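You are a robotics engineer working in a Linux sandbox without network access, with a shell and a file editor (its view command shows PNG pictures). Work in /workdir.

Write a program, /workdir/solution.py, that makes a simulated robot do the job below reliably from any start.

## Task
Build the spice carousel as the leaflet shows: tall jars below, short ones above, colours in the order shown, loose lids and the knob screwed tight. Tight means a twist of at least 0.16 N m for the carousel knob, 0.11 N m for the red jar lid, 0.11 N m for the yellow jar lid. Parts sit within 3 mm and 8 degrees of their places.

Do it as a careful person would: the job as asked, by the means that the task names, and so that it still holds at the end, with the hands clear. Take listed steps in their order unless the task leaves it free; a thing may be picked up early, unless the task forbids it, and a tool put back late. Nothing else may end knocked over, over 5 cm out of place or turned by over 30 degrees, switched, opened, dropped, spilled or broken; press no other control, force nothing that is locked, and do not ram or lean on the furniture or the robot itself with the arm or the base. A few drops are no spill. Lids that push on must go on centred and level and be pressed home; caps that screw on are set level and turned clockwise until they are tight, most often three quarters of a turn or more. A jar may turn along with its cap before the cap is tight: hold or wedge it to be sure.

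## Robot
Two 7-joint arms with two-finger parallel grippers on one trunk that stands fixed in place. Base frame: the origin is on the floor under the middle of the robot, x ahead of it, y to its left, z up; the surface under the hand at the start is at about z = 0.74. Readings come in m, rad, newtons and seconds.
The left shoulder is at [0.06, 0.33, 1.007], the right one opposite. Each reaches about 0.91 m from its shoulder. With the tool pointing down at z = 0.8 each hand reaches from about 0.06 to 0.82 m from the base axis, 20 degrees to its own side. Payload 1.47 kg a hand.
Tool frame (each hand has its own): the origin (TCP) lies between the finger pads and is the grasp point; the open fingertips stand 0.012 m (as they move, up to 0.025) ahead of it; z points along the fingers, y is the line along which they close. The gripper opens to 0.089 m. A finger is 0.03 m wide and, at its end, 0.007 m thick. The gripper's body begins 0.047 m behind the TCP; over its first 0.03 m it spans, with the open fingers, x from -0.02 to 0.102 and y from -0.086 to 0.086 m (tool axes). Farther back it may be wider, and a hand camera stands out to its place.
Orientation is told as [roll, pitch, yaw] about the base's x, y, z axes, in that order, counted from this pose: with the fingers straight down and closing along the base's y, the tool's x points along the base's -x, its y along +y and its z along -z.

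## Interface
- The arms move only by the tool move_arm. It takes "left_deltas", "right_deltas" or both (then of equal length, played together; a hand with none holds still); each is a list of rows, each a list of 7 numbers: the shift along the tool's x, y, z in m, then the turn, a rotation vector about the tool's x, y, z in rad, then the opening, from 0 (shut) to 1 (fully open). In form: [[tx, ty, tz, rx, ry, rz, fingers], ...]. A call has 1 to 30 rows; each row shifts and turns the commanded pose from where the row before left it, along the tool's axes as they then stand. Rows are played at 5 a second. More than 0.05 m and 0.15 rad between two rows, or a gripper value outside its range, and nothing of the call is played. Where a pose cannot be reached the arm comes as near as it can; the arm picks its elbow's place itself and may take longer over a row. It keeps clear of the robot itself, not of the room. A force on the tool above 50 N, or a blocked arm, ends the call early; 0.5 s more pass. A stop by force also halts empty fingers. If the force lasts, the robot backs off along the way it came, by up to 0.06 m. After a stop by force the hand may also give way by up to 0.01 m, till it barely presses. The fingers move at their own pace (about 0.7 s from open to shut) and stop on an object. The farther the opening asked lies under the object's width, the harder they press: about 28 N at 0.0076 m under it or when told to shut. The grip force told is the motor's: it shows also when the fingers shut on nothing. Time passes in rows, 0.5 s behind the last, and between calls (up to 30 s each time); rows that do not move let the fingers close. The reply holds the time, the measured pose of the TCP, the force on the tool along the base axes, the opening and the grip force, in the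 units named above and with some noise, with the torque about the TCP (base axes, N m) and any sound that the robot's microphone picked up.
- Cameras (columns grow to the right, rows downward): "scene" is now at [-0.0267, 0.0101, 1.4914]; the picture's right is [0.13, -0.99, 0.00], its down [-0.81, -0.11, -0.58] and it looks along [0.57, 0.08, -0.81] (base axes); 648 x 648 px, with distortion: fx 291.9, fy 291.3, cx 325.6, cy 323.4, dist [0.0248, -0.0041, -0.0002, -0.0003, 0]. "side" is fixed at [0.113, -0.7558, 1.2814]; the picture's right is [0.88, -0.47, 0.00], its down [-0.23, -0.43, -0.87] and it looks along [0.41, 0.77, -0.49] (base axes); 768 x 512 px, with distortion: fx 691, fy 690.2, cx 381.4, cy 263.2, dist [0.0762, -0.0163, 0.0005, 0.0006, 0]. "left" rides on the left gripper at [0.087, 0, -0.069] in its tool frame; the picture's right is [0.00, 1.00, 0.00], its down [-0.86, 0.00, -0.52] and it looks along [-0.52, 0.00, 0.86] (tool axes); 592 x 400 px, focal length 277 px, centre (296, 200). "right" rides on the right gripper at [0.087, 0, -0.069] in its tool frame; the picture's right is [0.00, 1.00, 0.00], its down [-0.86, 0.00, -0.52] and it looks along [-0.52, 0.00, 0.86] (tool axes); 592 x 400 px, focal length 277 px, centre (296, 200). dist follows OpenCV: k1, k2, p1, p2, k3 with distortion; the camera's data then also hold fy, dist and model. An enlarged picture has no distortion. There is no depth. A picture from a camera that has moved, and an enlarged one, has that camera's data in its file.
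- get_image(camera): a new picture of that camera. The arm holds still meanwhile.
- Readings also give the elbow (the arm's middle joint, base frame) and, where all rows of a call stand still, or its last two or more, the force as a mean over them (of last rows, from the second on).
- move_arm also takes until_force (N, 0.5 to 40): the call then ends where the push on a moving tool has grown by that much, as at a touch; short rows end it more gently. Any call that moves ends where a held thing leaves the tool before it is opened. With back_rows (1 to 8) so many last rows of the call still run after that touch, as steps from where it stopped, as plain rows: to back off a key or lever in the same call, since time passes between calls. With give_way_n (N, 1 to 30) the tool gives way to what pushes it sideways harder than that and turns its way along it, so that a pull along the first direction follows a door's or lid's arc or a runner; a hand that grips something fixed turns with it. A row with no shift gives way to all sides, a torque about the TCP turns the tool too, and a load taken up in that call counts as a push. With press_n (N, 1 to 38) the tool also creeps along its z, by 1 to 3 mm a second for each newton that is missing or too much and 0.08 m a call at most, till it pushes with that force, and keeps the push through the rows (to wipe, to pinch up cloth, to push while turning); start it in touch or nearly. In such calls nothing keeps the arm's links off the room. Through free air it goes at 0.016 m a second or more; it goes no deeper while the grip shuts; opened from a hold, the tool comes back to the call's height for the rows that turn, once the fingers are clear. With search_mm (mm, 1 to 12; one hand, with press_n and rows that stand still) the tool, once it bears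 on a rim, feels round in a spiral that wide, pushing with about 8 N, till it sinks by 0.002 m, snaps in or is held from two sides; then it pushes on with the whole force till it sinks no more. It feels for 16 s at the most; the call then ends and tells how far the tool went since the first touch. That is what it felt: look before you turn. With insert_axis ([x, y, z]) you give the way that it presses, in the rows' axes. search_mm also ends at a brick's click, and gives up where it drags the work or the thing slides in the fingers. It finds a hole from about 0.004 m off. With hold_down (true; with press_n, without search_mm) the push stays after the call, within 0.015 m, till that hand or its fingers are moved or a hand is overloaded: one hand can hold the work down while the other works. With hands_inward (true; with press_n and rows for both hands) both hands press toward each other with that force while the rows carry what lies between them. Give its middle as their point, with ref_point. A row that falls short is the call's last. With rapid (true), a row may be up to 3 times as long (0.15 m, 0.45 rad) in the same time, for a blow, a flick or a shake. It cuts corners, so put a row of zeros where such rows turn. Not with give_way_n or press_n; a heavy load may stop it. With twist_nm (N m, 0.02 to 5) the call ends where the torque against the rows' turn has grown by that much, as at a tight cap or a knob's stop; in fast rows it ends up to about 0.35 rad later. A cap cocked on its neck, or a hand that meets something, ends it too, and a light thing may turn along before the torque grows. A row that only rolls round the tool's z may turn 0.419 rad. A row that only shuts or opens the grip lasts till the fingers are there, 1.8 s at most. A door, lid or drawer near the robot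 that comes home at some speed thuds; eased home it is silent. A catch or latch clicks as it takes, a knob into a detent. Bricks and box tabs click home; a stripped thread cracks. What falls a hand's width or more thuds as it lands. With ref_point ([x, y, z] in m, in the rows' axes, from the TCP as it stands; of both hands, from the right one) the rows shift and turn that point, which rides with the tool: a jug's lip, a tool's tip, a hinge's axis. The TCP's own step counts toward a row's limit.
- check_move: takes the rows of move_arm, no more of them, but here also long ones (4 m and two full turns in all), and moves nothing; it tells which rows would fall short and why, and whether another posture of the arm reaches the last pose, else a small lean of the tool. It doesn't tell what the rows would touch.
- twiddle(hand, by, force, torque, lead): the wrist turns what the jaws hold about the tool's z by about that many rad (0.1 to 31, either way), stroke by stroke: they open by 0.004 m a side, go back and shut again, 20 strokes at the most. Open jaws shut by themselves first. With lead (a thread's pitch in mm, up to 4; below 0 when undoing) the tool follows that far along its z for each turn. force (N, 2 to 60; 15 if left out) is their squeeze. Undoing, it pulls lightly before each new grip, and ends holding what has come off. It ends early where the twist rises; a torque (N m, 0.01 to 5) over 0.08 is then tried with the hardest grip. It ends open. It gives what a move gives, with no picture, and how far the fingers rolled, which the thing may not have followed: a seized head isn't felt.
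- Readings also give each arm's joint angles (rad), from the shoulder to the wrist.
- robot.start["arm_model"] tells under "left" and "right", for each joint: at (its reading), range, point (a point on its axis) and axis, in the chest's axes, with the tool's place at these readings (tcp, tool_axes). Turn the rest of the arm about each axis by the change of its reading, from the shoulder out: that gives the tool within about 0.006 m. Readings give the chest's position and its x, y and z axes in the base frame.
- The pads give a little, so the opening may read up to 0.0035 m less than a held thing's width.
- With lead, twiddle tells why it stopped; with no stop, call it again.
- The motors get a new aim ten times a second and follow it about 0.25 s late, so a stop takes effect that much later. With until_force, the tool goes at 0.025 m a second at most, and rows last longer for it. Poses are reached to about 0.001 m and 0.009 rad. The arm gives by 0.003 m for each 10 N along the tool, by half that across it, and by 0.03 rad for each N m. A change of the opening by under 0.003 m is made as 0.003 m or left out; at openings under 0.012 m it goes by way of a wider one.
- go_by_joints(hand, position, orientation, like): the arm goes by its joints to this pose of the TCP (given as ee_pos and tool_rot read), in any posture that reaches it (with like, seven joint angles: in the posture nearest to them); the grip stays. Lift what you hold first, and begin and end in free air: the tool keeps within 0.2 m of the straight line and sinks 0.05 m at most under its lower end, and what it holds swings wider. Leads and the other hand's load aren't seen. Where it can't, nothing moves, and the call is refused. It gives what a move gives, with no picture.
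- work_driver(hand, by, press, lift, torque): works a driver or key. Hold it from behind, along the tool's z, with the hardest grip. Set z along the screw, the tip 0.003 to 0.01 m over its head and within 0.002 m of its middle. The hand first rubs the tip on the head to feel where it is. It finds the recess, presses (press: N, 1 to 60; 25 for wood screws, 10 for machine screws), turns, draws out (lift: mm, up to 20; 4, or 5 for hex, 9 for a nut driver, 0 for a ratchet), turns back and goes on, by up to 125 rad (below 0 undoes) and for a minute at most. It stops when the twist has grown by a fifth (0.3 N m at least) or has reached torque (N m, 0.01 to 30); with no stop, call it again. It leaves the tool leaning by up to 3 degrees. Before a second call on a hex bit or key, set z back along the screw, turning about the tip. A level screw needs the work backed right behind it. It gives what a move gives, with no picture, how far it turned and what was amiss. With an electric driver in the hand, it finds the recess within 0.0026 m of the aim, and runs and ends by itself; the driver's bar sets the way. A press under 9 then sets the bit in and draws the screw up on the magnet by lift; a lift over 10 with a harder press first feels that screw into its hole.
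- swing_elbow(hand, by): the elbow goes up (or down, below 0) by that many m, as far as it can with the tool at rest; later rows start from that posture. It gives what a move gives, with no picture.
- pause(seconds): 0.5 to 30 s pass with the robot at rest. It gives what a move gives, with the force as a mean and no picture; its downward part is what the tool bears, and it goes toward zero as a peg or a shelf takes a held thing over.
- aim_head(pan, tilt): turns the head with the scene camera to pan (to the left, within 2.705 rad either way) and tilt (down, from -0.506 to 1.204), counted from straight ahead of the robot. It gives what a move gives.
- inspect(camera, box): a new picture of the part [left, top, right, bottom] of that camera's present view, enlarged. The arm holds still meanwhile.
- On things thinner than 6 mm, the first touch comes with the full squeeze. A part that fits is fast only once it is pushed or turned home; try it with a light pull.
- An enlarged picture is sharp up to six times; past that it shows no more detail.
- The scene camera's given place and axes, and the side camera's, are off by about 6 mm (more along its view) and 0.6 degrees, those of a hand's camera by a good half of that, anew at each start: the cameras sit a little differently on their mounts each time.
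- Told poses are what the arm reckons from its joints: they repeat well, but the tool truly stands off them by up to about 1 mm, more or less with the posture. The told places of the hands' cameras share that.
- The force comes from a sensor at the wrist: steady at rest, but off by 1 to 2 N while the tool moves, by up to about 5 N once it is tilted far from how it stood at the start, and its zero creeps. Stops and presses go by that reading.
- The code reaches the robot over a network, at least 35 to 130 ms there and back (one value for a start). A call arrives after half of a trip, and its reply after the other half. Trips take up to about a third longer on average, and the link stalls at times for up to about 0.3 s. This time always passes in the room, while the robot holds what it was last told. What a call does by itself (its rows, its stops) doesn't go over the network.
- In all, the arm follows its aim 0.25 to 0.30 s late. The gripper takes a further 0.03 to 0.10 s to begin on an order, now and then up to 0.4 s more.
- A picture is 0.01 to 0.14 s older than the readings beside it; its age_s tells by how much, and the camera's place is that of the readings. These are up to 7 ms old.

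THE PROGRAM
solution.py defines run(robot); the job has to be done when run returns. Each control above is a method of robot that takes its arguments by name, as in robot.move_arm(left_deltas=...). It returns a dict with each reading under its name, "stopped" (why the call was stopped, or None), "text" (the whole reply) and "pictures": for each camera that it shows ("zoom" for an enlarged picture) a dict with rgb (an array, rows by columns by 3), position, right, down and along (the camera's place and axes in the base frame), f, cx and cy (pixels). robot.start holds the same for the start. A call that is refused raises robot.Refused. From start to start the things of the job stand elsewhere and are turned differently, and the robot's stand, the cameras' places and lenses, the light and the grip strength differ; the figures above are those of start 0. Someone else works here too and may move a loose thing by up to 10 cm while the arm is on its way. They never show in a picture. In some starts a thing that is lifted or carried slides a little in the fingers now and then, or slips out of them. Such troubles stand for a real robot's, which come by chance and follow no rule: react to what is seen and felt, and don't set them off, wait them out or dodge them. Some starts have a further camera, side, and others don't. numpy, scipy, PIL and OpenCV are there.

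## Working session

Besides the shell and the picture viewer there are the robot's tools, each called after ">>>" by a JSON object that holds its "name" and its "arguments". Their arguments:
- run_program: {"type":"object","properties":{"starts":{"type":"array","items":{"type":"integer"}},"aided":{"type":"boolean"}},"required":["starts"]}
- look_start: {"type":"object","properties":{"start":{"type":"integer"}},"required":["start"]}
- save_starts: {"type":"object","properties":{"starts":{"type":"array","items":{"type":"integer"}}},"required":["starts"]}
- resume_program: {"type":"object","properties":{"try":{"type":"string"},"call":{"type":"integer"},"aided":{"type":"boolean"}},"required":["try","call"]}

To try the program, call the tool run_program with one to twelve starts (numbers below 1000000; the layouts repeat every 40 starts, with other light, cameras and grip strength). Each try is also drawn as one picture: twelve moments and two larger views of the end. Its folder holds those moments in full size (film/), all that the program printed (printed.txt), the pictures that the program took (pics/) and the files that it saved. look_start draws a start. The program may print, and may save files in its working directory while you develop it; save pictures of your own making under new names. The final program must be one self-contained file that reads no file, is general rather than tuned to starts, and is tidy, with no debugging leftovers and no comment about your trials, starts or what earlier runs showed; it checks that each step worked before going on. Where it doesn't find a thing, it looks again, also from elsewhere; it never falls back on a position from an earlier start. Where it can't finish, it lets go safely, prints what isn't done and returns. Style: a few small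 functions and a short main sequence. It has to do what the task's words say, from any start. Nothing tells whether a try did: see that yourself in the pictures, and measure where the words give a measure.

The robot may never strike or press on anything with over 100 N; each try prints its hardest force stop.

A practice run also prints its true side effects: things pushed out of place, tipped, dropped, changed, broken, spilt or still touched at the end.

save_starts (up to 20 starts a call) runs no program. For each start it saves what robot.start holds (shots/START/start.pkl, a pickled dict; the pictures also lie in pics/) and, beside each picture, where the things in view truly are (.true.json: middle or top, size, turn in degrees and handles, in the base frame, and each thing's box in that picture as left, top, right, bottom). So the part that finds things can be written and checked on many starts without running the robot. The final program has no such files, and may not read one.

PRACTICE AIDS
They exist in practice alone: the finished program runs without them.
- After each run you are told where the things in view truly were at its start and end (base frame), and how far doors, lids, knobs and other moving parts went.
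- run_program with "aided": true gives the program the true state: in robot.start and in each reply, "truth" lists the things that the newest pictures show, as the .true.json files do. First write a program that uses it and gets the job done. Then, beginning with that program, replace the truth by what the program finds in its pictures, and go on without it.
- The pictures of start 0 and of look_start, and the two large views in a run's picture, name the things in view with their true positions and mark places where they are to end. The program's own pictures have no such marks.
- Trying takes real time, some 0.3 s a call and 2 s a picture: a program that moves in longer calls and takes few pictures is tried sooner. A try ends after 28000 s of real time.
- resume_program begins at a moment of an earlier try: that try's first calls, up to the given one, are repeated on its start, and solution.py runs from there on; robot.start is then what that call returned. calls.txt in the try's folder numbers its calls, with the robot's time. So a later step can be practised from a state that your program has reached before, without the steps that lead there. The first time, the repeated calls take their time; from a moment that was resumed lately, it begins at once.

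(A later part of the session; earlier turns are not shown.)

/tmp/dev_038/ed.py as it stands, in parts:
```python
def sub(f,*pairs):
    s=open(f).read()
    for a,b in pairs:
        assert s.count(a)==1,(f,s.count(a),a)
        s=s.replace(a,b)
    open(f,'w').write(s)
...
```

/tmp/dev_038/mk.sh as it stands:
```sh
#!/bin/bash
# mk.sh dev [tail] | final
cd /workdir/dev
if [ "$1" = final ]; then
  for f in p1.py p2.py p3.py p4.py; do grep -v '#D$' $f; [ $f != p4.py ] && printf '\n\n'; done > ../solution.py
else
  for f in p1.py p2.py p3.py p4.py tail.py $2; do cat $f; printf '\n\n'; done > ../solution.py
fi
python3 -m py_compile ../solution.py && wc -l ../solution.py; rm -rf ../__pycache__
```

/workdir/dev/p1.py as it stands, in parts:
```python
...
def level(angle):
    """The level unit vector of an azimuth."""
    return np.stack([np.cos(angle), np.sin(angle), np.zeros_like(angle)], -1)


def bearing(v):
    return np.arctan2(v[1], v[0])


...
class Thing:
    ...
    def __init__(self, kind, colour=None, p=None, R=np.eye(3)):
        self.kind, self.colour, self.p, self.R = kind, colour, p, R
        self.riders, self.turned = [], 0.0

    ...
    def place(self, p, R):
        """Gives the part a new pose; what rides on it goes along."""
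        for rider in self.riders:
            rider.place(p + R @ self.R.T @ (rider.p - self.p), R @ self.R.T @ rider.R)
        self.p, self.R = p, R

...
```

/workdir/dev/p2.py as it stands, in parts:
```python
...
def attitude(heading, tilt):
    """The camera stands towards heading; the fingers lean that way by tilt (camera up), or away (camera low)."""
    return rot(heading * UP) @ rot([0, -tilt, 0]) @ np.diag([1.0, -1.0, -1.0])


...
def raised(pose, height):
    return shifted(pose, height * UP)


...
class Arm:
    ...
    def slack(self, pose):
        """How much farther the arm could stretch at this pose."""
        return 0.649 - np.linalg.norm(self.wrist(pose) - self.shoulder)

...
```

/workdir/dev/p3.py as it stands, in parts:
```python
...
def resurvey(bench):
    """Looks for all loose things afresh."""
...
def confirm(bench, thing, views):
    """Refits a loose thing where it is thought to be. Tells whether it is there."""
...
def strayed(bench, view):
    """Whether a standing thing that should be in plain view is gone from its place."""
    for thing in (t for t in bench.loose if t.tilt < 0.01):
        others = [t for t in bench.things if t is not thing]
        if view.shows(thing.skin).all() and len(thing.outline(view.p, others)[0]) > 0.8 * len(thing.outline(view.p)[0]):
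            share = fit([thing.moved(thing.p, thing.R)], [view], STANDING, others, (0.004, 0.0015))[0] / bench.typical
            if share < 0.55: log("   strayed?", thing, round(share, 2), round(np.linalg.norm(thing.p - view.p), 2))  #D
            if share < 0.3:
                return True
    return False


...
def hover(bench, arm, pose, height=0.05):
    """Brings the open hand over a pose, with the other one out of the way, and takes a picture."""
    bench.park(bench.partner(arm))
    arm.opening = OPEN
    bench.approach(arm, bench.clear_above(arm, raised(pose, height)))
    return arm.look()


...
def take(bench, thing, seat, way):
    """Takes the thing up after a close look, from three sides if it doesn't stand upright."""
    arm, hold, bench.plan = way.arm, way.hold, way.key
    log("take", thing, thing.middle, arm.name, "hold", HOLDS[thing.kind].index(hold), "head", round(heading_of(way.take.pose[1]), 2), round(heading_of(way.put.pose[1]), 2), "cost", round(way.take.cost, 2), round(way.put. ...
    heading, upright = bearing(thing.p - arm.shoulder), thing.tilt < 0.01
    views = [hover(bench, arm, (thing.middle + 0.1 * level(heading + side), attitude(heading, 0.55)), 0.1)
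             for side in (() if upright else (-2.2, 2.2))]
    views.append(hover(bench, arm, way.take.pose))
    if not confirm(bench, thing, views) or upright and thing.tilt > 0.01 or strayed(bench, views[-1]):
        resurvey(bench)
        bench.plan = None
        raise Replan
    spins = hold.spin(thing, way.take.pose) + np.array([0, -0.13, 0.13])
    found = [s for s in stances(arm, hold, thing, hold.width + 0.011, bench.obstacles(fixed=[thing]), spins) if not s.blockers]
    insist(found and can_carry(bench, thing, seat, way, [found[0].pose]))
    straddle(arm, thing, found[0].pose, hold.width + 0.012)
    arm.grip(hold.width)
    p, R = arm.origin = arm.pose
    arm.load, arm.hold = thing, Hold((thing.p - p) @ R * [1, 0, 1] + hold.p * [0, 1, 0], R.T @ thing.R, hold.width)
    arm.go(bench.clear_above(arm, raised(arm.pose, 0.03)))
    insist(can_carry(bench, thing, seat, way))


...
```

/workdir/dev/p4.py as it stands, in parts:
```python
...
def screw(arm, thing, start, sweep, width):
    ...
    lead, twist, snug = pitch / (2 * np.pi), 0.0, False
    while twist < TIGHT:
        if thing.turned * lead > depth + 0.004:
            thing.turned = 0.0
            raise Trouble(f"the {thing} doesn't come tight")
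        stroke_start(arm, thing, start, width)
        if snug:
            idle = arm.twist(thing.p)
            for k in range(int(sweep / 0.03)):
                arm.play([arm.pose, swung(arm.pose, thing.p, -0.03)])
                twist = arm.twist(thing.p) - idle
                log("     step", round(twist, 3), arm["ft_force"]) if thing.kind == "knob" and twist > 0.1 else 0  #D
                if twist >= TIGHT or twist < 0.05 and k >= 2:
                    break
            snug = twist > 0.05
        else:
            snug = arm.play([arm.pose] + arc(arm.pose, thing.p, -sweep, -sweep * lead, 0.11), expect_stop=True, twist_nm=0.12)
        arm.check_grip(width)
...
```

```bash
cd /workdir; for s in 9 34; do echo "#### $s"; sed -n '/== 25/,$p' runs/039_start$s/log.txt | cut -c1-150 | awk 'NR<28 || NR%12==0' | head -48; done; grep -h "strayed" runs/03[89]_*/log.txt | awk '{print $(NF-1), $NF}' | sort -k2 -n | awk '$2<0.33' | tr '\n' ';'
```

```text
#### 9
== 25 knob call 1073 clock 1513.9 real 1240
[1078/119]    refit wood tray 0.96 [-0.2 -0. ] -0.6 [ 0.7624 -0.0213  0.872 ] [0.006 0.007] 2.9
[1078/119] take wood knob [ 0.5399 -0.0453  0.7615] right hold 0 head -1.21 0.26 cost 0.14 0.0
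[1093/122]    confirm wood knob 1.0 [-5.6 -1.6 -0.9] 1.431 wood
[1105/123]    in hand 0.98 [-0.  -0.5 -1.4] 0.0323
[1110/123]    lowered False [0.0385 0.6916 1.394 ] [-2.4  0.   2.8]
== 26 knob call 1114 clock 1570.8 real 1264
[1114/123] knob right 0 1.5707963267948966
[1119/124]    refit wood tray 0.94 [-0.5  0.4] -0.9 [ 0.7619 -0.0209  0.872 ] [0.005 0.004] 2.904
[1128/124]    stroke 0.75 True 0.0 [-1.4  0.3  0.4] 0.0328 0.9703
[1138/124]    stroke 1.58 True 0.024 [-2.8  1.8  0.3] 0.0321 0.9699
[1149/124]    stroke 2.46 True 0.014 [-2.8  2.2  0.3] 0.0328 0.9703
[1161/124]    stroke 3.34 True 0.002 [-2.5  0.1  0.7] 0.0323 0.9702
[1171/124]    stroke 4.17 True 0.032 [-2.1  0.5  0.2] 0.0323 0.9699
[1182/124]    stroke 5.07 True -0.019 [-2.   0.1  0. ] 0.0328 0.9696
[1194/124]    stroke 5.93 True 0.037 [-2.4  0.7  1. ] 0.0323 0.9697
[1205/124]    stroke 6.82 True -0.006 [-2.  -0.1  0.7] 0.0328 0.9692
[1218/124]    stroke 7.7 True 0.021 [-2.4  0.2  0. ] 0.0328 0.969
[1231/124]    stroke 8.54 True -0.001 [-2.9  1.2  0.3] 0.0321 0.9693
[1243/124]    stroke 9.45 True 0.001 [-1.7 -0.2  1.2] 0.0328 0.9688
[1255/124]    stroke 10.29 True 0.007 [-2.5  0.   0.3] 0.0328 0.9689
[1266/124]    stroke 11.06 True 0.039 [-3.1  1.6  0. ] 0.0321 0.9677
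[1278/124]    stroke 11.89 True 0.026 [-3.2  1.4  0.2] 0.0328 0.9679
[1289/124]    stroke 12.81 True 0.003 [-2.3  0.8  0.2] 0.0323 0.968
[1300/124]    stroke 13.69 True -0.018 [-1.9 -0.1  0.2] 0.0321 0.9679
[1313/124]    stroke 14.63 True -0.052 [-3.   1.9  0.8] 0.0328 0.9682
[1324/124]    stroke 15.56 True 0.017 [-2.2 -1.1  0.4] 0.0328 0.9679
[1436/124]    stroke 23.56 True 0.018 [-3.  -1.4 -0.3] 0.0323 0.9658
[1586/124]    stroke 34.03 True -0.004 [-3.1  0.4 -0.3] 0.0323 0.9635
[1657/124]    stroke 37.34 True 0.279 [-3.   0.7  0.4] 0.0321 0.9636
#### 34
== 25 knob call 1043 clock 1507.8 real 1287
[1048/134]    refit wood tray 0.89 [-0.3  0.7] -0.0 [0.7749 0.0927 0.872 ] [ 0.004 -0.006] 2.886
[1048/134] take wood knob [0.6472 0.0716 0.7609] left hold 0 head -2.65 -0.52 cost 0.2 0.0
[1074/138]    in hand 0.89 [ 0.1  0.1 -0.8] 0.0325
[1079/138]    lowered True [-0.6696 -0.1075  1.2137] [-0.7 -0.6  1.1]
== 26 knob call 1083 clock 1563.4 real 1312
[1083/138] knob left 0 1.5707963267948966
[1088/139]    refit wood tray 0.87 [ 0.2 -0.1] -0.2 [0.7751 0.0926 0.872 ] [ 0.007 -0.007] 2.884
[1103/139]    stroke 3.99 True 0.0 [ 0.  -0.8  0.8] 0.0325 0.9696
[1118/139]    stroke 8.27 True 0.049 [0.7 0.  0.8] 0.0329 0.9695
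[1143/139]    stroke 14.66 False 0.017 [-5.5 -1.7  0.9] 0.0325 0.9677
[1163/139]    stroke 21.51 True 0.017 [-0.4 -0.3  0.6] 0.0319 0.9665
[1187/139]      step 0.153 [-0.4 -2.2  0.4]
[1189/139]      step 0.101 [-0.9 -1.3  0.8]
[1191/139]      step 0.108 [ 0.  -3.4  0.5]
[1195/139]      step 0.13 [ 0.2 -3.5  0.6]
[1197/139]      step 0.15 [ 0.4 -4.3  0.7]
[1199/139]      step 0.14 [ 0.  -4.4  0.2]
[1201/139]      step 0.103 [ 0.  -3.8  0.2]
[1203/139]      step 0.138 [ 0.5 -4.2  0.7]
[1205/139]      step 0.124 [ 0.  -3.8  0.8]
[1207/139]      step 0.147 [ 0.  -4.1  0.9]
[1209/139]      step 0.138 [-0.3 -4.1  0.5]
[1211/139]      step 0.127 [ 0.4 -4.3  1. ]
[1213/139]      step 0.19 [ 0.2 -4.5  0.9]
[1215/139]      step 0.185 [ 0.4 -4.2  1. ]
[1217/139]      step 0.18 [ 0.3 -4.6  0.9]
[1235/139]      step 0.214 [-1.7 -4.4  0.6]
[1259/139]      step 0.132 [-0.3 -5.2  1.6]
[1332/139]      step 0.104 [-1.2 -0.9  0.4]
[1360/139]      step 0.15 [ 0.  -3.9  0.8]
[1384/139]      step 0.183 [-1.9 -4.5  0.9]
[1410/139]    stroke 28.9 False 0.045 [-0.6 -5.1  1.7] 0.0319 0.9647
[1470/139]      step 0.139 [-2.  -0.7 -3. ]
[1496/139]      step 0.175 [-1.6 -3.6 -2.1]
[1520/139]      step 0.106 [-2.3 -4.5 -1.9]
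[1596/139]      step 0.189 [-1.4  1.7  0.1]
DONE troubles 1 resurveys 1
0.54 0.23;
```

```bash
cd /workdir; cat dev/p2.py
```

```text
# ---------------------------------------------------------------- the arms

OPEN = 0.0888
TOOL_AT_ZERO = np.diag([-1.0, 1.0, -1.0])


class Trouble(Exception):
    """A step didn't go as planned."""


class Replan(Exception):
    """Nothing is amiss, but the step has to be planned anew."""


def attitude(heading, tilt):
    """The camera stands towards heading; the fingers lean that way by tilt (camera up), or away (camera low)."""
    return rot(heading * UP) @ rot([0, -tilt, 0]) @ np.diag([1.0, -1.0, -1.0])


def heading_of(R):
    return bearing(-R[:, 1]) - np.pi / 2


def shifted(pose, by):
    return pose[0] + by, pose[1]


def raised(pose, height):
    return shifted(pose, height * UP)


def at_least(pose, height):
    return raised(pose, max(height - pose[0][2], 0))


def backed_off(pose, distance):
    return shifted(pose, -distance * pose[1][:, 2])


def swung(pose, centre, angle):
    """The pose turned about the vertical through centre."""
    return centre + rot(angle * UP) @ (pose[0] - centre), rot(angle * UP) @ pose[1]


def arc(pose, centre, angle, rise=0.0, step=0.08):
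    return [raised(swung(pose, centre, angle * t), rise * t) for t in np.linspace(0, 1, int(abs(angle) / step) + 2)[1:]]


def line(start, end, turn=None, split=1):
    """Poses from start to end, split to a row. The heading changes by turn, or else the short way round."""
    (p0, R0), (p1, R1) = start, end
    turn = wrap(heading_of(R1) - heading_of(R0)) if turn is None else turn
    rest = Rotation.from_matrix(R0.T @ rot(-turn * UP) @ R1).as_rotvec()
    count = int(max(np.linalg.norm(p1 - p0) / 0.035, (abs(turn) + np.linalg.norm(rest)) / 0.14) + 1) * split
    return [(p0 + t * (p1 - p0), rot(t * turn * UP) @ R0 @ rot(t * rest)) for t in np.linspace(0, 1, count + 1)[1:]]


def through(stops):
    return [pose for a, b in zip(stops, stops[1:]) for pose in line(a, b)]


class Arm:
    """One arm with its gripper and camera. Poses are pairs (TCP, tool axes)."""

    def __init__(self, robot, readings, name):
        self.robot, self.readings, self.name = robot, readings, name
        self.side = 1 if name == "left" else -1
        self.shoulder = np.array([0.06, 0.33 * self.side, 1.007])
        self.rest = np.array([0.36, 0.54 * self.side, 1.07]), attitude(0.3 * self.side, 0.4)
        self.camera, self.opening = Camera(), OPEN
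        self.load = self.hold = self.origin = None

    def __getitem__(self, reading):
        return np.array(self.readings[f"{self.name}_{reading}"])

    @property
    def pose(self):
        return self["ee_pos"], Rotation.from_euler("xyz", self["tool_rot"]).as_matrix() @ TOOL_AT_ZERO

    @property
    def gap(self):
        return float(self["opening"])

    @property
    def is_parked(self):
        return np.linalg.norm(self.pose[0] - self.rest[0]) < 0.02

    def twist(self, centre):
        """The torque on the hand about the vertical through centre, once the arm is at rest."""
        self.readings.update(self.robot.pause(seconds=0.5))
        return (self["torque"] + np.cross(self.pose[0] - centre, self["ft_force"]))[2]

    def roll(self, pose):
        """The heading of a pose against the direction from the shoulder: about the angle of the last joint."""
        return wrap(heading_of(pose[1]) - bearing(pose[0] - self.shoulder))

    def wrist(self, pose):
        """About the middle of the wrist, which stands off the tool's axis towards a point under the shoulder."""
        on_axis = pose[0] - 0.2467 * pose[1][:, 2]
        towards = self.shoulder - 0.3 * (1 + pose[1][2, 2]) * UP - on_axis
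        return on_axis + 0.076 * unit(towards - (towards @ pose[1][:, 2]) * pose[1][:, 2])

    def elbow(self, wrist):
        """Where the elbow is when it stands as high as it goes."""
        way, reach = unit(wrist - self.shoulder), min(np.linalg.norm(wrist - self.shoulder), 0.648)
        along = (reach ** 2 + 0.2977 ** 2 - 0.3512 ** 2) / (2 * reach)
        return self.shoulder + along * way + np.sqrt(0.2977 ** 2 - along ** 2) * unit(UP - way[2] * way)

    def posture(self, pose):
        """Roughly the joint angles for a pose, with the elbow high and the forearm untwisted."""
        elbow = self.elbow(wrist := self.wrist(pose))
        azimuth = bearing(wrist - self.shoulder)
        upper, fore, tool = (np.arctan2(v @ level(azimuth), v[2]) for v in (elbow - self.shoulder, wrist - elbow, pose[1][:, 2]))
        upper, fore = upper - 0.177, fore + 0.223
        angles = -self.side * azimuth, upper, 0, fore - upper, 0, tool % (2 * np.pi) - fore, self.side * self.roll(pose)
        return [float(angle) for angle in angles]

    def bones(self, pose):
        """Points along the forearm and the wrist."""
        joints = [self.elbow(wrist := self.wrist(pose)), wrist, backed_off(pose, 0.2467)[0], backed_off(pose, 0.13)[0]]
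        return np.vstack([np.linspace(a, b, n) for a, b, n in zip(joints, joints[1:], (12, 4, 5))])

    @property
    def skin(self):
        """Points on the hand and the forearm as they stand."""
        rings = self.bones(self.pose)[:, None] + 0.05 * np.vstack([np.eye(3), -np.eye(3)])
        return np.vstack([hand_skin(self.pose, self.gap), *rings])

    def slack(self, pose):
        """How much farther the arm could stretch at this pose."""
        return 0.649 - np.linalg.norm(self.wrist(pose) - self.shoulder)

    def strain(self, pose):
        """The cost of a pose for the arm alone."""
        slack, roll = self.slack(pose), abs(self.roll(pose))
        return 20 * max(0.04 - slack, 0) + 0.4 * (roll / np.pi) ** 2 if slack > 0.006 and roll < 3.0 else np.inf

    def flight(self, start, end):
        """As line, but turning the way that keeps the last joint within its range."""
        roll = self.roll(start)
        if np.allclose(start[0], self.pose[0], atol=0.15) and abs(roll) > 2.4:
            joint = self["joint angles"][6] * self.side
            roll = joint + wrap(roll - joint)
        sweep = bearing(end[0] - self.shoulder) - bearing(start[0] - self.shoulder)
        return line(start, end, self.roll(end) - roll + sweep)

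    def rows(self, poses):
        return [[*map(float, R.T @ (q - p)), *map(float, Rotation.from_matrix(R.T @ Q).as_rotvec()), self.opening / OPEN]
                for (p, R), (q, Q) in zip([self.pose, *poses], poses)]

    def reaches(self, stops):
        """Asks the robot whether the arm, as it stands, can go through these poses."""
        poses = through([self.pose, *stops])
        rows = self.rows([poses[k] for k in np.unique(np.linspace(0, len(poses) - 1, 30).astype(int))])
        try:
            text = self.robot.check_move(**{f"{self.name}_deltas": rows})["text"]
        except self.robot.Refused:
            log("   check refused")  #D
            return False
        if "every row is in reach" not in text: log("   check:", text[text.find("(row"):][:130])  #D
        return "every row is in reach" in text

    def swing_to(self, pose):
        """Goes to a pose by the joints, which undoes the twists that rows leave in the arm. Tells whether it could."""
        angles = Rotation.from_matrix(pose[1] @ TOOL_AT_ZERO).as_euler("xyz")
        try:
            self.readings.update(self.robot.go_by_joints(
                hand=self.name, position=pose[0].tolist(), orientation=angles.tolist(), like=self.posture(pose)))
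            note(self, self.readings, pose)  #D
        except self.robot.Refused:
            log("   swing refused", self.name, pose[0], round(heading_of(pose[1]), 2), pose[1][2])  #D
            return False
        return True

    def play(self, poses, expect_stop=False, **options):
        """Follows the poses and comes to rest. Tells whether the move was stopped."""
        rows = self.rows(poses) + [[0.0] * 6 + [self.opening / OPEN]]
        for i in range(0, len(rows), 30):
            reply = self.robot.move_arm(**{f"{self.name}_deltas": rows[i:i + 30]}, **options)
            self.readings.update(reply)
            note(self, reply)  #D
            if reply["stopped"] and not expect_stop:
                raise Trouble(f"the {self.name} arm was stopped: {reply['stopped']}")
            if reply["stopped"]:
                return True
        return False

    def go(self, pose, **options):
        return self.play(line(self.pose, pose), **options)

    def settle_at(self, pose, within=0.0004):
        """Goes to a pose near by, and again while it stands off it."""
        for _ in range(3):
            if np.linalg.norm(self.pose[0] - pose[0]) < within and np.allclose(self.pose[1], pose[1], atol=15 * within):
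                return
            self.go(pose)
        if np.linalg.norm(self.pose[0] - pose[0]) > 0.003:
            raise Trouble(f"the {self.name} arm falls short")

    def touch(self, pose, force=7):
        """Goes slowly towards a pose. Tells whether it met something."""
        return self.go(pose, expect_stop=True, until_force=force)

    def feel_for_hole(self):
        """Rubs what the hand holds round on what it bears on, till it sinks. Tells whether it did."""
        height = self.pose[0][2]
        self.play([self.pose], expect_stop=True, press_n=8, search_mm=5, insert_axis=(-self.pose[1][2]).tolist())
        log("   felt", (height - self.pose[0][2]) * 1000, self.readings["text"][-300:])  #D
        return self.pose[0][2] < height - 0.004

    def fingers(self, opening):
        self.opening = min(opening, OPEN)
        self.play([])

    def grip(self, width):
        self.fingers(0.0)
        self.check_grip(width)

    def check_grip(self, width):
        if not -0.005 < self.gap - width < 0.0025:
            raise Trouble(f"the {self.name} hand closed to {self.gap:.4f} m, not on something {width:.4f} m wide")

    def look(self):
        picture = self.robot.get_image(camera=self.name)["pictures"][self.name]
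        view = View(picture, self.camera, *self.pose, self.gap)
        keep(self, view, picture)  #D
        return view


# ---------------------------------------------------------------- planning

class Hold:
    """A way to have a thing in the hand: its pose (p, R) in the tool frame, and its width between the pads."""

    def __init__(self, p, R, width):
        self.p, self.R, self.width = p, R, width

    def tool(self, thing, spin):
        """The tool's pose for a thing that stands so, the hand being turned round the thing's axis by spin."""
        R = thing.R @ rot(spin * UP) @ self.R.T
        return thing.p - R @ self.p, R

    def spin(self, thing, pose):
        return bearing((thing.R.T @ pose[1] @ self.R)[:, 0])

    def like(self, thing, pose):
        """The tool's pose for the thing that is most like the one given."""
        return self.tool(thing, self.spin(thing, pose))

    def carried(self, thing, pose):
        return thing.moved(pose[0] + pose[1] @ self.p, pose[1] @ self.R)


def pinch(height, tilt, width, depth, x=0.0):
    """The pads meet the thing's axis at that height, depth behind the fingertips and x off their middle."""
    R = attitude(0, tilt).T
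    return Hold(np.array([x, 0, tip_reach(width) - depth]) - height * R[:, 2], R, width)


def jar_holds(height):
    return ([pinch(height - 0.016, tilt, 0.042, 0.008, 0.007) for tilt in (0.35, 0.55, 0.15, 0.75)]
            + [pinch(height - 0.016, tilt, 0.042, 0.008) for tilt in (-0.75, -1.0, 1.0)]
            + [pinch(0.55 * height, tilt, 0.042, 0.007) for tilt in (0.8, -0.8, 1.57, -1.57)])


HOLDS = {
    "ring": [pinch(0.0047, 0.66, 0.040, 0.003, -0.012), pinch(0.004, 0.0, 0.040, 0.0025)],
    "tray": [pinch(0.020, 0.66, 0.025, 0.003, -0.012)],
    "sleeve": [pinch(0.060, tilt, 0.0224, 0.003, -0.012) for tilt in (0.66, 0.9)]
    + [pinch(0.06, 0.0, 0.0224, 0.008), pinch(0.055, 0.8, 0.0224, 0.0), pinch(0.035, 1.57, 0.0224, 0.006)],
    "lid": [pinch(0.0105, tilt, 0.043, 0.004, x) for tilt, x in ((0.0, 0.0), (0.15, 0.0), (0.3, -0.003), (0.5, -0.006))],
    "knob": [pinch(0.0475, tilt, 0.033, 0.007) for tilt in (0.78, 0.55, 0.3, 1.47, -1.47)]
    + [Hold(np.array([0, -0.03, tip_reach(0.06) - 0.006]), rot([-np.pi / 2, 0, 0]) @ rot(np.pi / 2 * UP), 0.060)],
    "tall": jar_holds(0.082), "open tall": jar_holds(0.082), "short": jar_holds(0.052), "open short": jar_holds(0.052),
}
STEADYING = {"tall": [pinch(0.034, tilt, 0.042, 0.007) for tilt in (-0.9, -1.0)],
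             "short": [pinch(0.025, -1.57, 0.042, 0.006)]}
SPINS = np.arange(24) * np.pi / 12
ROOM_NEEDED = np.array([1.5, 1.5, 3, 3, 4, 4, 8, 6, 4, 2, 10]) / 1000     # by each box of the hand
ROOM_IN_FLIGHT = np.maximum(2 * ROOM_NEEDED, 0.014)


def room(pose, gap, points, needed=ROOM_NEEDED):
    """How far each point is from the hand, in multiples of the room that is needed there (3 at most)."""
    q, boxes = (points - pose[0]) @ pose[1], hand_boxes(gap)
    q[:, 1] = abs(q[:, 1])
    near = (abs(q[:, 0] - 0.02) < 0.115) & (q[:, 1] < 0.105) & (q[:, 2] < 0.04)
    d = np.maximum(boxes[:, None, 0::2] - q[near], q[near] - boxes[:, None, 1::2])
    result = np.full(len(points), 3.0)
    result[near] = np.minimum((np.linalg.norm(np.maximum(d, 0), axis=2) / needed[:, None]).min(0), 3)
    return result


def hand_skin(pose, gap):
    """Points along the edges of the hand's boxes."""
    corners = box_corners(hand_boxes(gap))
    edges = [corners[:, i] * t + corners[:, i | bit] * (1 - t)
             for bit in (1, 2, 4) for i in range(8) if not i & bit for t in np.linspace(0, 1, 7)]
    return pose[0] + np.vstack(edges) @ pose[1].T


class Obstacles:
    """Points on all that a hand may run into, each with its owner if that could be moved away."""

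    def __init__(self, fixed, loose):
        self.loose = list(loose)
        pieces = [fixed] + [t.skin for t in self.loose]
        self.points, self.owners = np.vstack(pieces), np.repeat(np.arange(len(pieces)) - 1, [len(p) for p in pieces])

    def wrist_room(self, arm, pose):
        wrist = arm.wrist(pose)
        return (cdist([wrist], self.points)[0] - 0.055) / 0.01 if wrist[2] < 1.0 else np.array(3.0)

    def judge(self, arm, poses, gap, ground=MAT):
        """The cost of coming to the first pose by way of the others (infinite if it can't be) and what is in the way."""
        strain = arm.strain(poses[0])
        rooms, corners = np.full(len(self.points), 3.0), box_corners(hand_boxes(gap))
        for pose in poses:
            heights = (pose[0][2] + corners @ pose[1][2]).min(1).reshape(2, -1) - ground
            if strain == np.inf or heights[:, :2].min() < 0 or heights[:, 2:].min() < 0.007 or arm.wrist(pose)[2] < ground + 0.07:
                return np.inf, []
            rooms = np.minimum(rooms, np.minimum(room(pose, gap, self.points), self.wrist_room(arm, pose)))
        owners = np.unique(self.owners[rooms < 1])
        if -1 in owners:
            return np.inf, []
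        blockers, least = [self.loose[i] for i in owners], rooms[~np.isin(self.owners, owners)].min()
        return strain + 0.3 * (3 - least) + sum(5 if t.kind == "tray" else 1.5 for t in blockers), blockers

    def passable(self, poses, gap, arm):
        """Whether the hand and what it carries pass all with room to spare."""
        for pose in poses:
            if room(pose, gap, self.points, ROOM_IN_FLIGHT).min() < 1 or self.wrist_room(arm, pose).min() < 1:
                return False
            if arm.load:
                skin = arm.hold.carried(arm.load, pose).skin
                centre = (skin.min(0) + skin.max(0))[:2] / 2
                radius = np.linalg.norm(skin[:, :2] - centre, axis=1).max() + 0.015
                under = np.linalg.norm(self.points[:, :2] - centre, axis=1) < radius
                if skin[:, 2].min() < self.points[under, 2].max(initial=MAT) + 0.015:
                    return False
        return True


class Seat:
    """Where a thing is to go: offset from a base part, in that part's axes, and by depth below the mouth of the fit.

    A thing that stops less than slack above it counts as seated."""

    def __init__(self, base, offset=(0, 0, 0), depth=0.009, slack=0.006, holds=None):
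        self.base, self.offset, self.holds = base, np.array(offset, float), holds
        self.depth, self.entry, self.slack = depth, depth + 0.007, min(slack, depth - 0.003)

    def ghost(self, thing):
        return thing.moved(self.base.p + self.base.R @ self.offset, self.base.R)


Stance = namedtuple("Stance", "cost pose blockers")
Way = namedtuple("Way", "cost key arm hold take put")
Crew = namedtuple("Crew", "cost key turn turner hold start sweep holder steady blockers")


def stances(arm, hold, thing, gap, obstacles, spins=SPINS, rise=0.09):
    """The best ways for the hand to stand round a thing."""
    found, ground = [], min(MAT, thing.skin[:, 2].min()) - 0.0002
    for spin in spins:
        pose = hold.tool(thing, spin)
        if pose[1][2, 2] < -0.4 and abs(pose[1][2, 1]) < 0.3 and arm.slack(raised(pose, rise)) > 0.004:
            cost, blockers = obstacles.judge(arm, [raised(pose, h) for h in (0, 0.025, 0.05, 0.075, 0.1)], gap, ground)
            found += [Stance(cost + 2 * abs(pose[1][2, 1]), pose, blockers)] * int(cost < np.inf)
    return sorted(found, key=lambda s: s.cost)[:3]


def best_stroke(costs, steps):
    """Of the costs at all SPINS, the run of one of these lengths that is best: its cost, upper end and sweep."""
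    options = [(np.max([np.roll(costs, k) for k in range(n + 1)], 0) + 0.8 / n, n) for n in steps]
    worst, n = min(options, key=lambda option: option[0].min())
    return worst.min(), worst.argmin(), n * SPINS[1]


def crews(arms, tray, jar, lid, obstacles, tried):
    """Ways for one hand to steady a jar in its pocket while the other turns the lid, the tray being turned first."""
    outward, found = bearing(jar.p - tray.p), []
    neighbours = np.vstack([t.skin for t in tray.riders if t is not jar])
    rod = np.r_[tray.p[:2], 0] + np.arange(0.85, 0.92, 0.004)[:, None] * UP
    for grip, off, hold in product(STEADYING[jar.kind], (0, -0.2, 0.2), HOLDS["lid"]):
        steady = grip.tool(jar, outward + off - bearing(jar.R[:, 0]))
        poses, other_hand = [hold.tool(lid, spin) for spin in SPINS], hand_skin(steady, 0.042)
        rooms = np.array([min(room(pose, 0.048, other_hand, np.maximum(ROOM_NEEDED * 0.8, 0.004)).min(),
                              room(pose, 0.048, rod, ROOM_NEEDED + 0.004).min()) for pose in poses])
        crowding = np.where(rooms < 1, np.inf, 1 / np.maximum(rooms, 1)) + 0.3 * (3 - room(steady, 0.05, neighbours).min())
        for side, (turner, holder) in product(np.arange(-5, 6) * np.pi / 12, (arms, arms[::-1])):
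            turn = wrap(np.pi + side - outward)
            turned, held = [swung(pose, tray.p, turn) for pose in poses], swung(steady, tray.p, turn)
            strains = [c if c == np.inf else c + turner.strain(raised(pose, 0.02)) for c, pose in zip(crowding, turned)]
            cost, k, sweep = best_stroke(np.array(strains), (1, 2, 3, 4))
            if cost < np.inf:
                more, blockers = obstacles.judge(holder, [backed_off(held, d) for d in (0, 0.02, 0.04, 0.07, 0.11)], 0.06)
                askew = abs(wrap(holder.roll(held) - np.pi)) * abs(held[1][2, 0])
                apart = min(cdist(holder.bones(held), turner.bones(turned[k - n])).min() for n in (0, round(sweep / SPINS[1])))
                cost += more + askew ** 2 + 30 * max(0.15 - apart, 0) + tried[key := (jar.kind, turner, side)]
                found.append(Crew(cost, key, turn, turner, hold, turned[k], sweep, holder, held, blockers))
    return sorted((crew for crew in found if crew.cost < np.inf), key=lambda crew: crew.cost)
```

```bash
cd /workdir; sed -n '/== 26/,$p' runs/039_start34/log.txt | grep stroke | cut -c1-100 | head -50; ls runs/039_start34; ls runs/039_start34/film
```

```text
[1103/139]    stroke 3.99 True 0.0 [ 0.  -0.8  0.8] 0.0325 0.9696
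[1118/139]    stroke 8.27 True 0.049 [0.7 0.  0.8] 0.0329 0.9695
[1143/139]    stroke 14.66 False 0.017 [-5.5 -1.7  0.9] 0.0325 0.9677
[1163/139]    stroke 21.51 True 0.017 [-0.4 -0.3  0.6] 0.0319 0.9665
[1269/139]    stroke 23.08 True 0.154 [-0.2 -5.1  0.8] 0.0319 0.9659
[1282/139]    stroke 23.63 True 0.038 [-0.3 -0.8  0.4] 0.0325 0.9656
[1304/139]    stroke 27.34 True 0.039 [-1.6  1.7  0.5] 0.0325 0.9651
[1410/139]    stroke 28.9 False 0.045 [-0.6 -5.1  1.7] 0.0319 0.9647
[1413/139]    stroke 29.89 True 0.045 [-0.8  1.6  0.4] 0.0319 0.9647
[1424/139]    stroke 30.44 True -0.002 [-1.   0.1  0.1] 0.0325 0.9646
[1532/139]    stroke 32.0 False 0.035 [-2.1 -5.6 -1.3] 0.0319 0.9641
[1534/139]    stroke 32.16 True 0.035 [-1.4  0.8  0.7] 0.0319 0.9645
[1549/139]    stroke 32.24 True 0.048 [-1.8 -0.4  0.2] 0.0329 0.9634
[1565/139]    stroke 33.95 True 0.012 [-0.6 -0.7  0.4] 0.0319 0.9634
[1590/139]    stroke 36.92 True 0.017 [ 1.  -0.1  0.6] 0.0329 0.9632
[1606/139]    stroke 37.11 True 0.296 [-1.7  1.9 -0.1] 0.0329 0.9629
calls.txt
film
film.png
joints.txt
log.txt
pics
pics.pkl
printed.txt
solution.py
state0.pkl
state1.pkl
state10.pkl
state11.pkl
state12.pkl
state13.pkl
state14.pkl
state15.pkl
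state16.pkl
state17.pkl
state18.pkl
state19.pkl
state2.pkl
state20.pkl
state21.pkl
state22.pkl
state23.pkl
state24.pkl
state25.pkl
state26.pkl
state27.pkl
state3.pkl
state4.pkl
state5.pkl
state6.pkl
state7.pkl
state8.pkl
state9.pkl
state99.pkl
00_0s.png
01_75s.png
02_130s.png
03_213s.png
04_329s.png
05_509s.png
06_824s.png
07_1019s.png
08_1255s.png
09_1551s.png
10_1911s.png
11_2326s.png
```

```bash
cd /workdir/dev; cat ed.py; cat > e18.py <<'E'
from ed import *
sub('p1.py', ("self.riders, self.turned = [], 0.0", "self.riders, self.turned, self.was_missed = [], 0.0, False"))
sub('p3.py',
('''    """Whether a standing thing that should be in plain view is gone from its place."""
    for thing in (t for t in bench.loose if t.tilt < 0.01):''',
'''    """Whether a standing thing that should be near and in plain view is gone from its place."""
    for thing in (t for t in bench.loose if t.tilt < 0.01 and np.linalg.norm(t.p - view.p) < 0.27):'''),
('''from three sides if it doesn't stand upright."""''', '''from three sides if it doesn't stand upright or was missed before."""'''),
('''    heading, upright = bearing(thing.p - arm.shoulder), thing.tilt < 0.01
    views = [hover(bench, arm, (thing.middle + 0.1 * level(heading + side), attitude(heading, 0.55)), 0.1)
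             for side in (() if upright else (-2.2, 2.2))]
    views.append(hover(bench, arm, way.take.pose))
    if not confirm(bench, thing, views) or upright and thing.tilt > 0.01 or strayed(bench, views[-1]):
        resurvey(bench)
        bench.plan = None
        raise Replan
''', '''    heading, plain = bearing(thing.p - arm.shoulder), thing.tilt < 0.01 and not thing.was_missed
    sides = [(thing.middle + 0.1 * level(heading + side), attitude(heading, 0.55)) for side in (-2.2, 2.2) if not plain]
    views = [hover(bench, arm, pose, 0.1) for pose in sides if arm.slack(raised(pose, 0.1)) > 0.01]
    views.append(hover(bench, arm, way.take.pose))
    if not confirm(bench, thing, views) or plain and (thing.tilt > 0.01 or strayed(bench, views[-1])):
        bench.tried[way.key] += 0.4
        bench.plan, thing.was_missed = None, True
        resurvey(bench)
        raise Replan
'''))
sub('p4.py', ("            for k in range(int(sweep / 0.03)):\n", "            for k in range(8):                                # over a longer way, a side load could pass for tightness\n"))
E
python3 e18.py; ./mk.sh dev
```

```text
def sub(f,*pairs):
    s=open(f).read()
    for a,b in pairs:
        assert s.count(a)==1,(f,s.count(a),a)
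        s=s.replace(a,b)
    open(f,'w').write(s)
def between(f,a,b,new):
    s=open(f).read(); i=s.index(a); j=s.index(b,i) if b else len(s)
    open(f,'w').write(s[:i]+new+s[j:])
1801 ../solution.py
```

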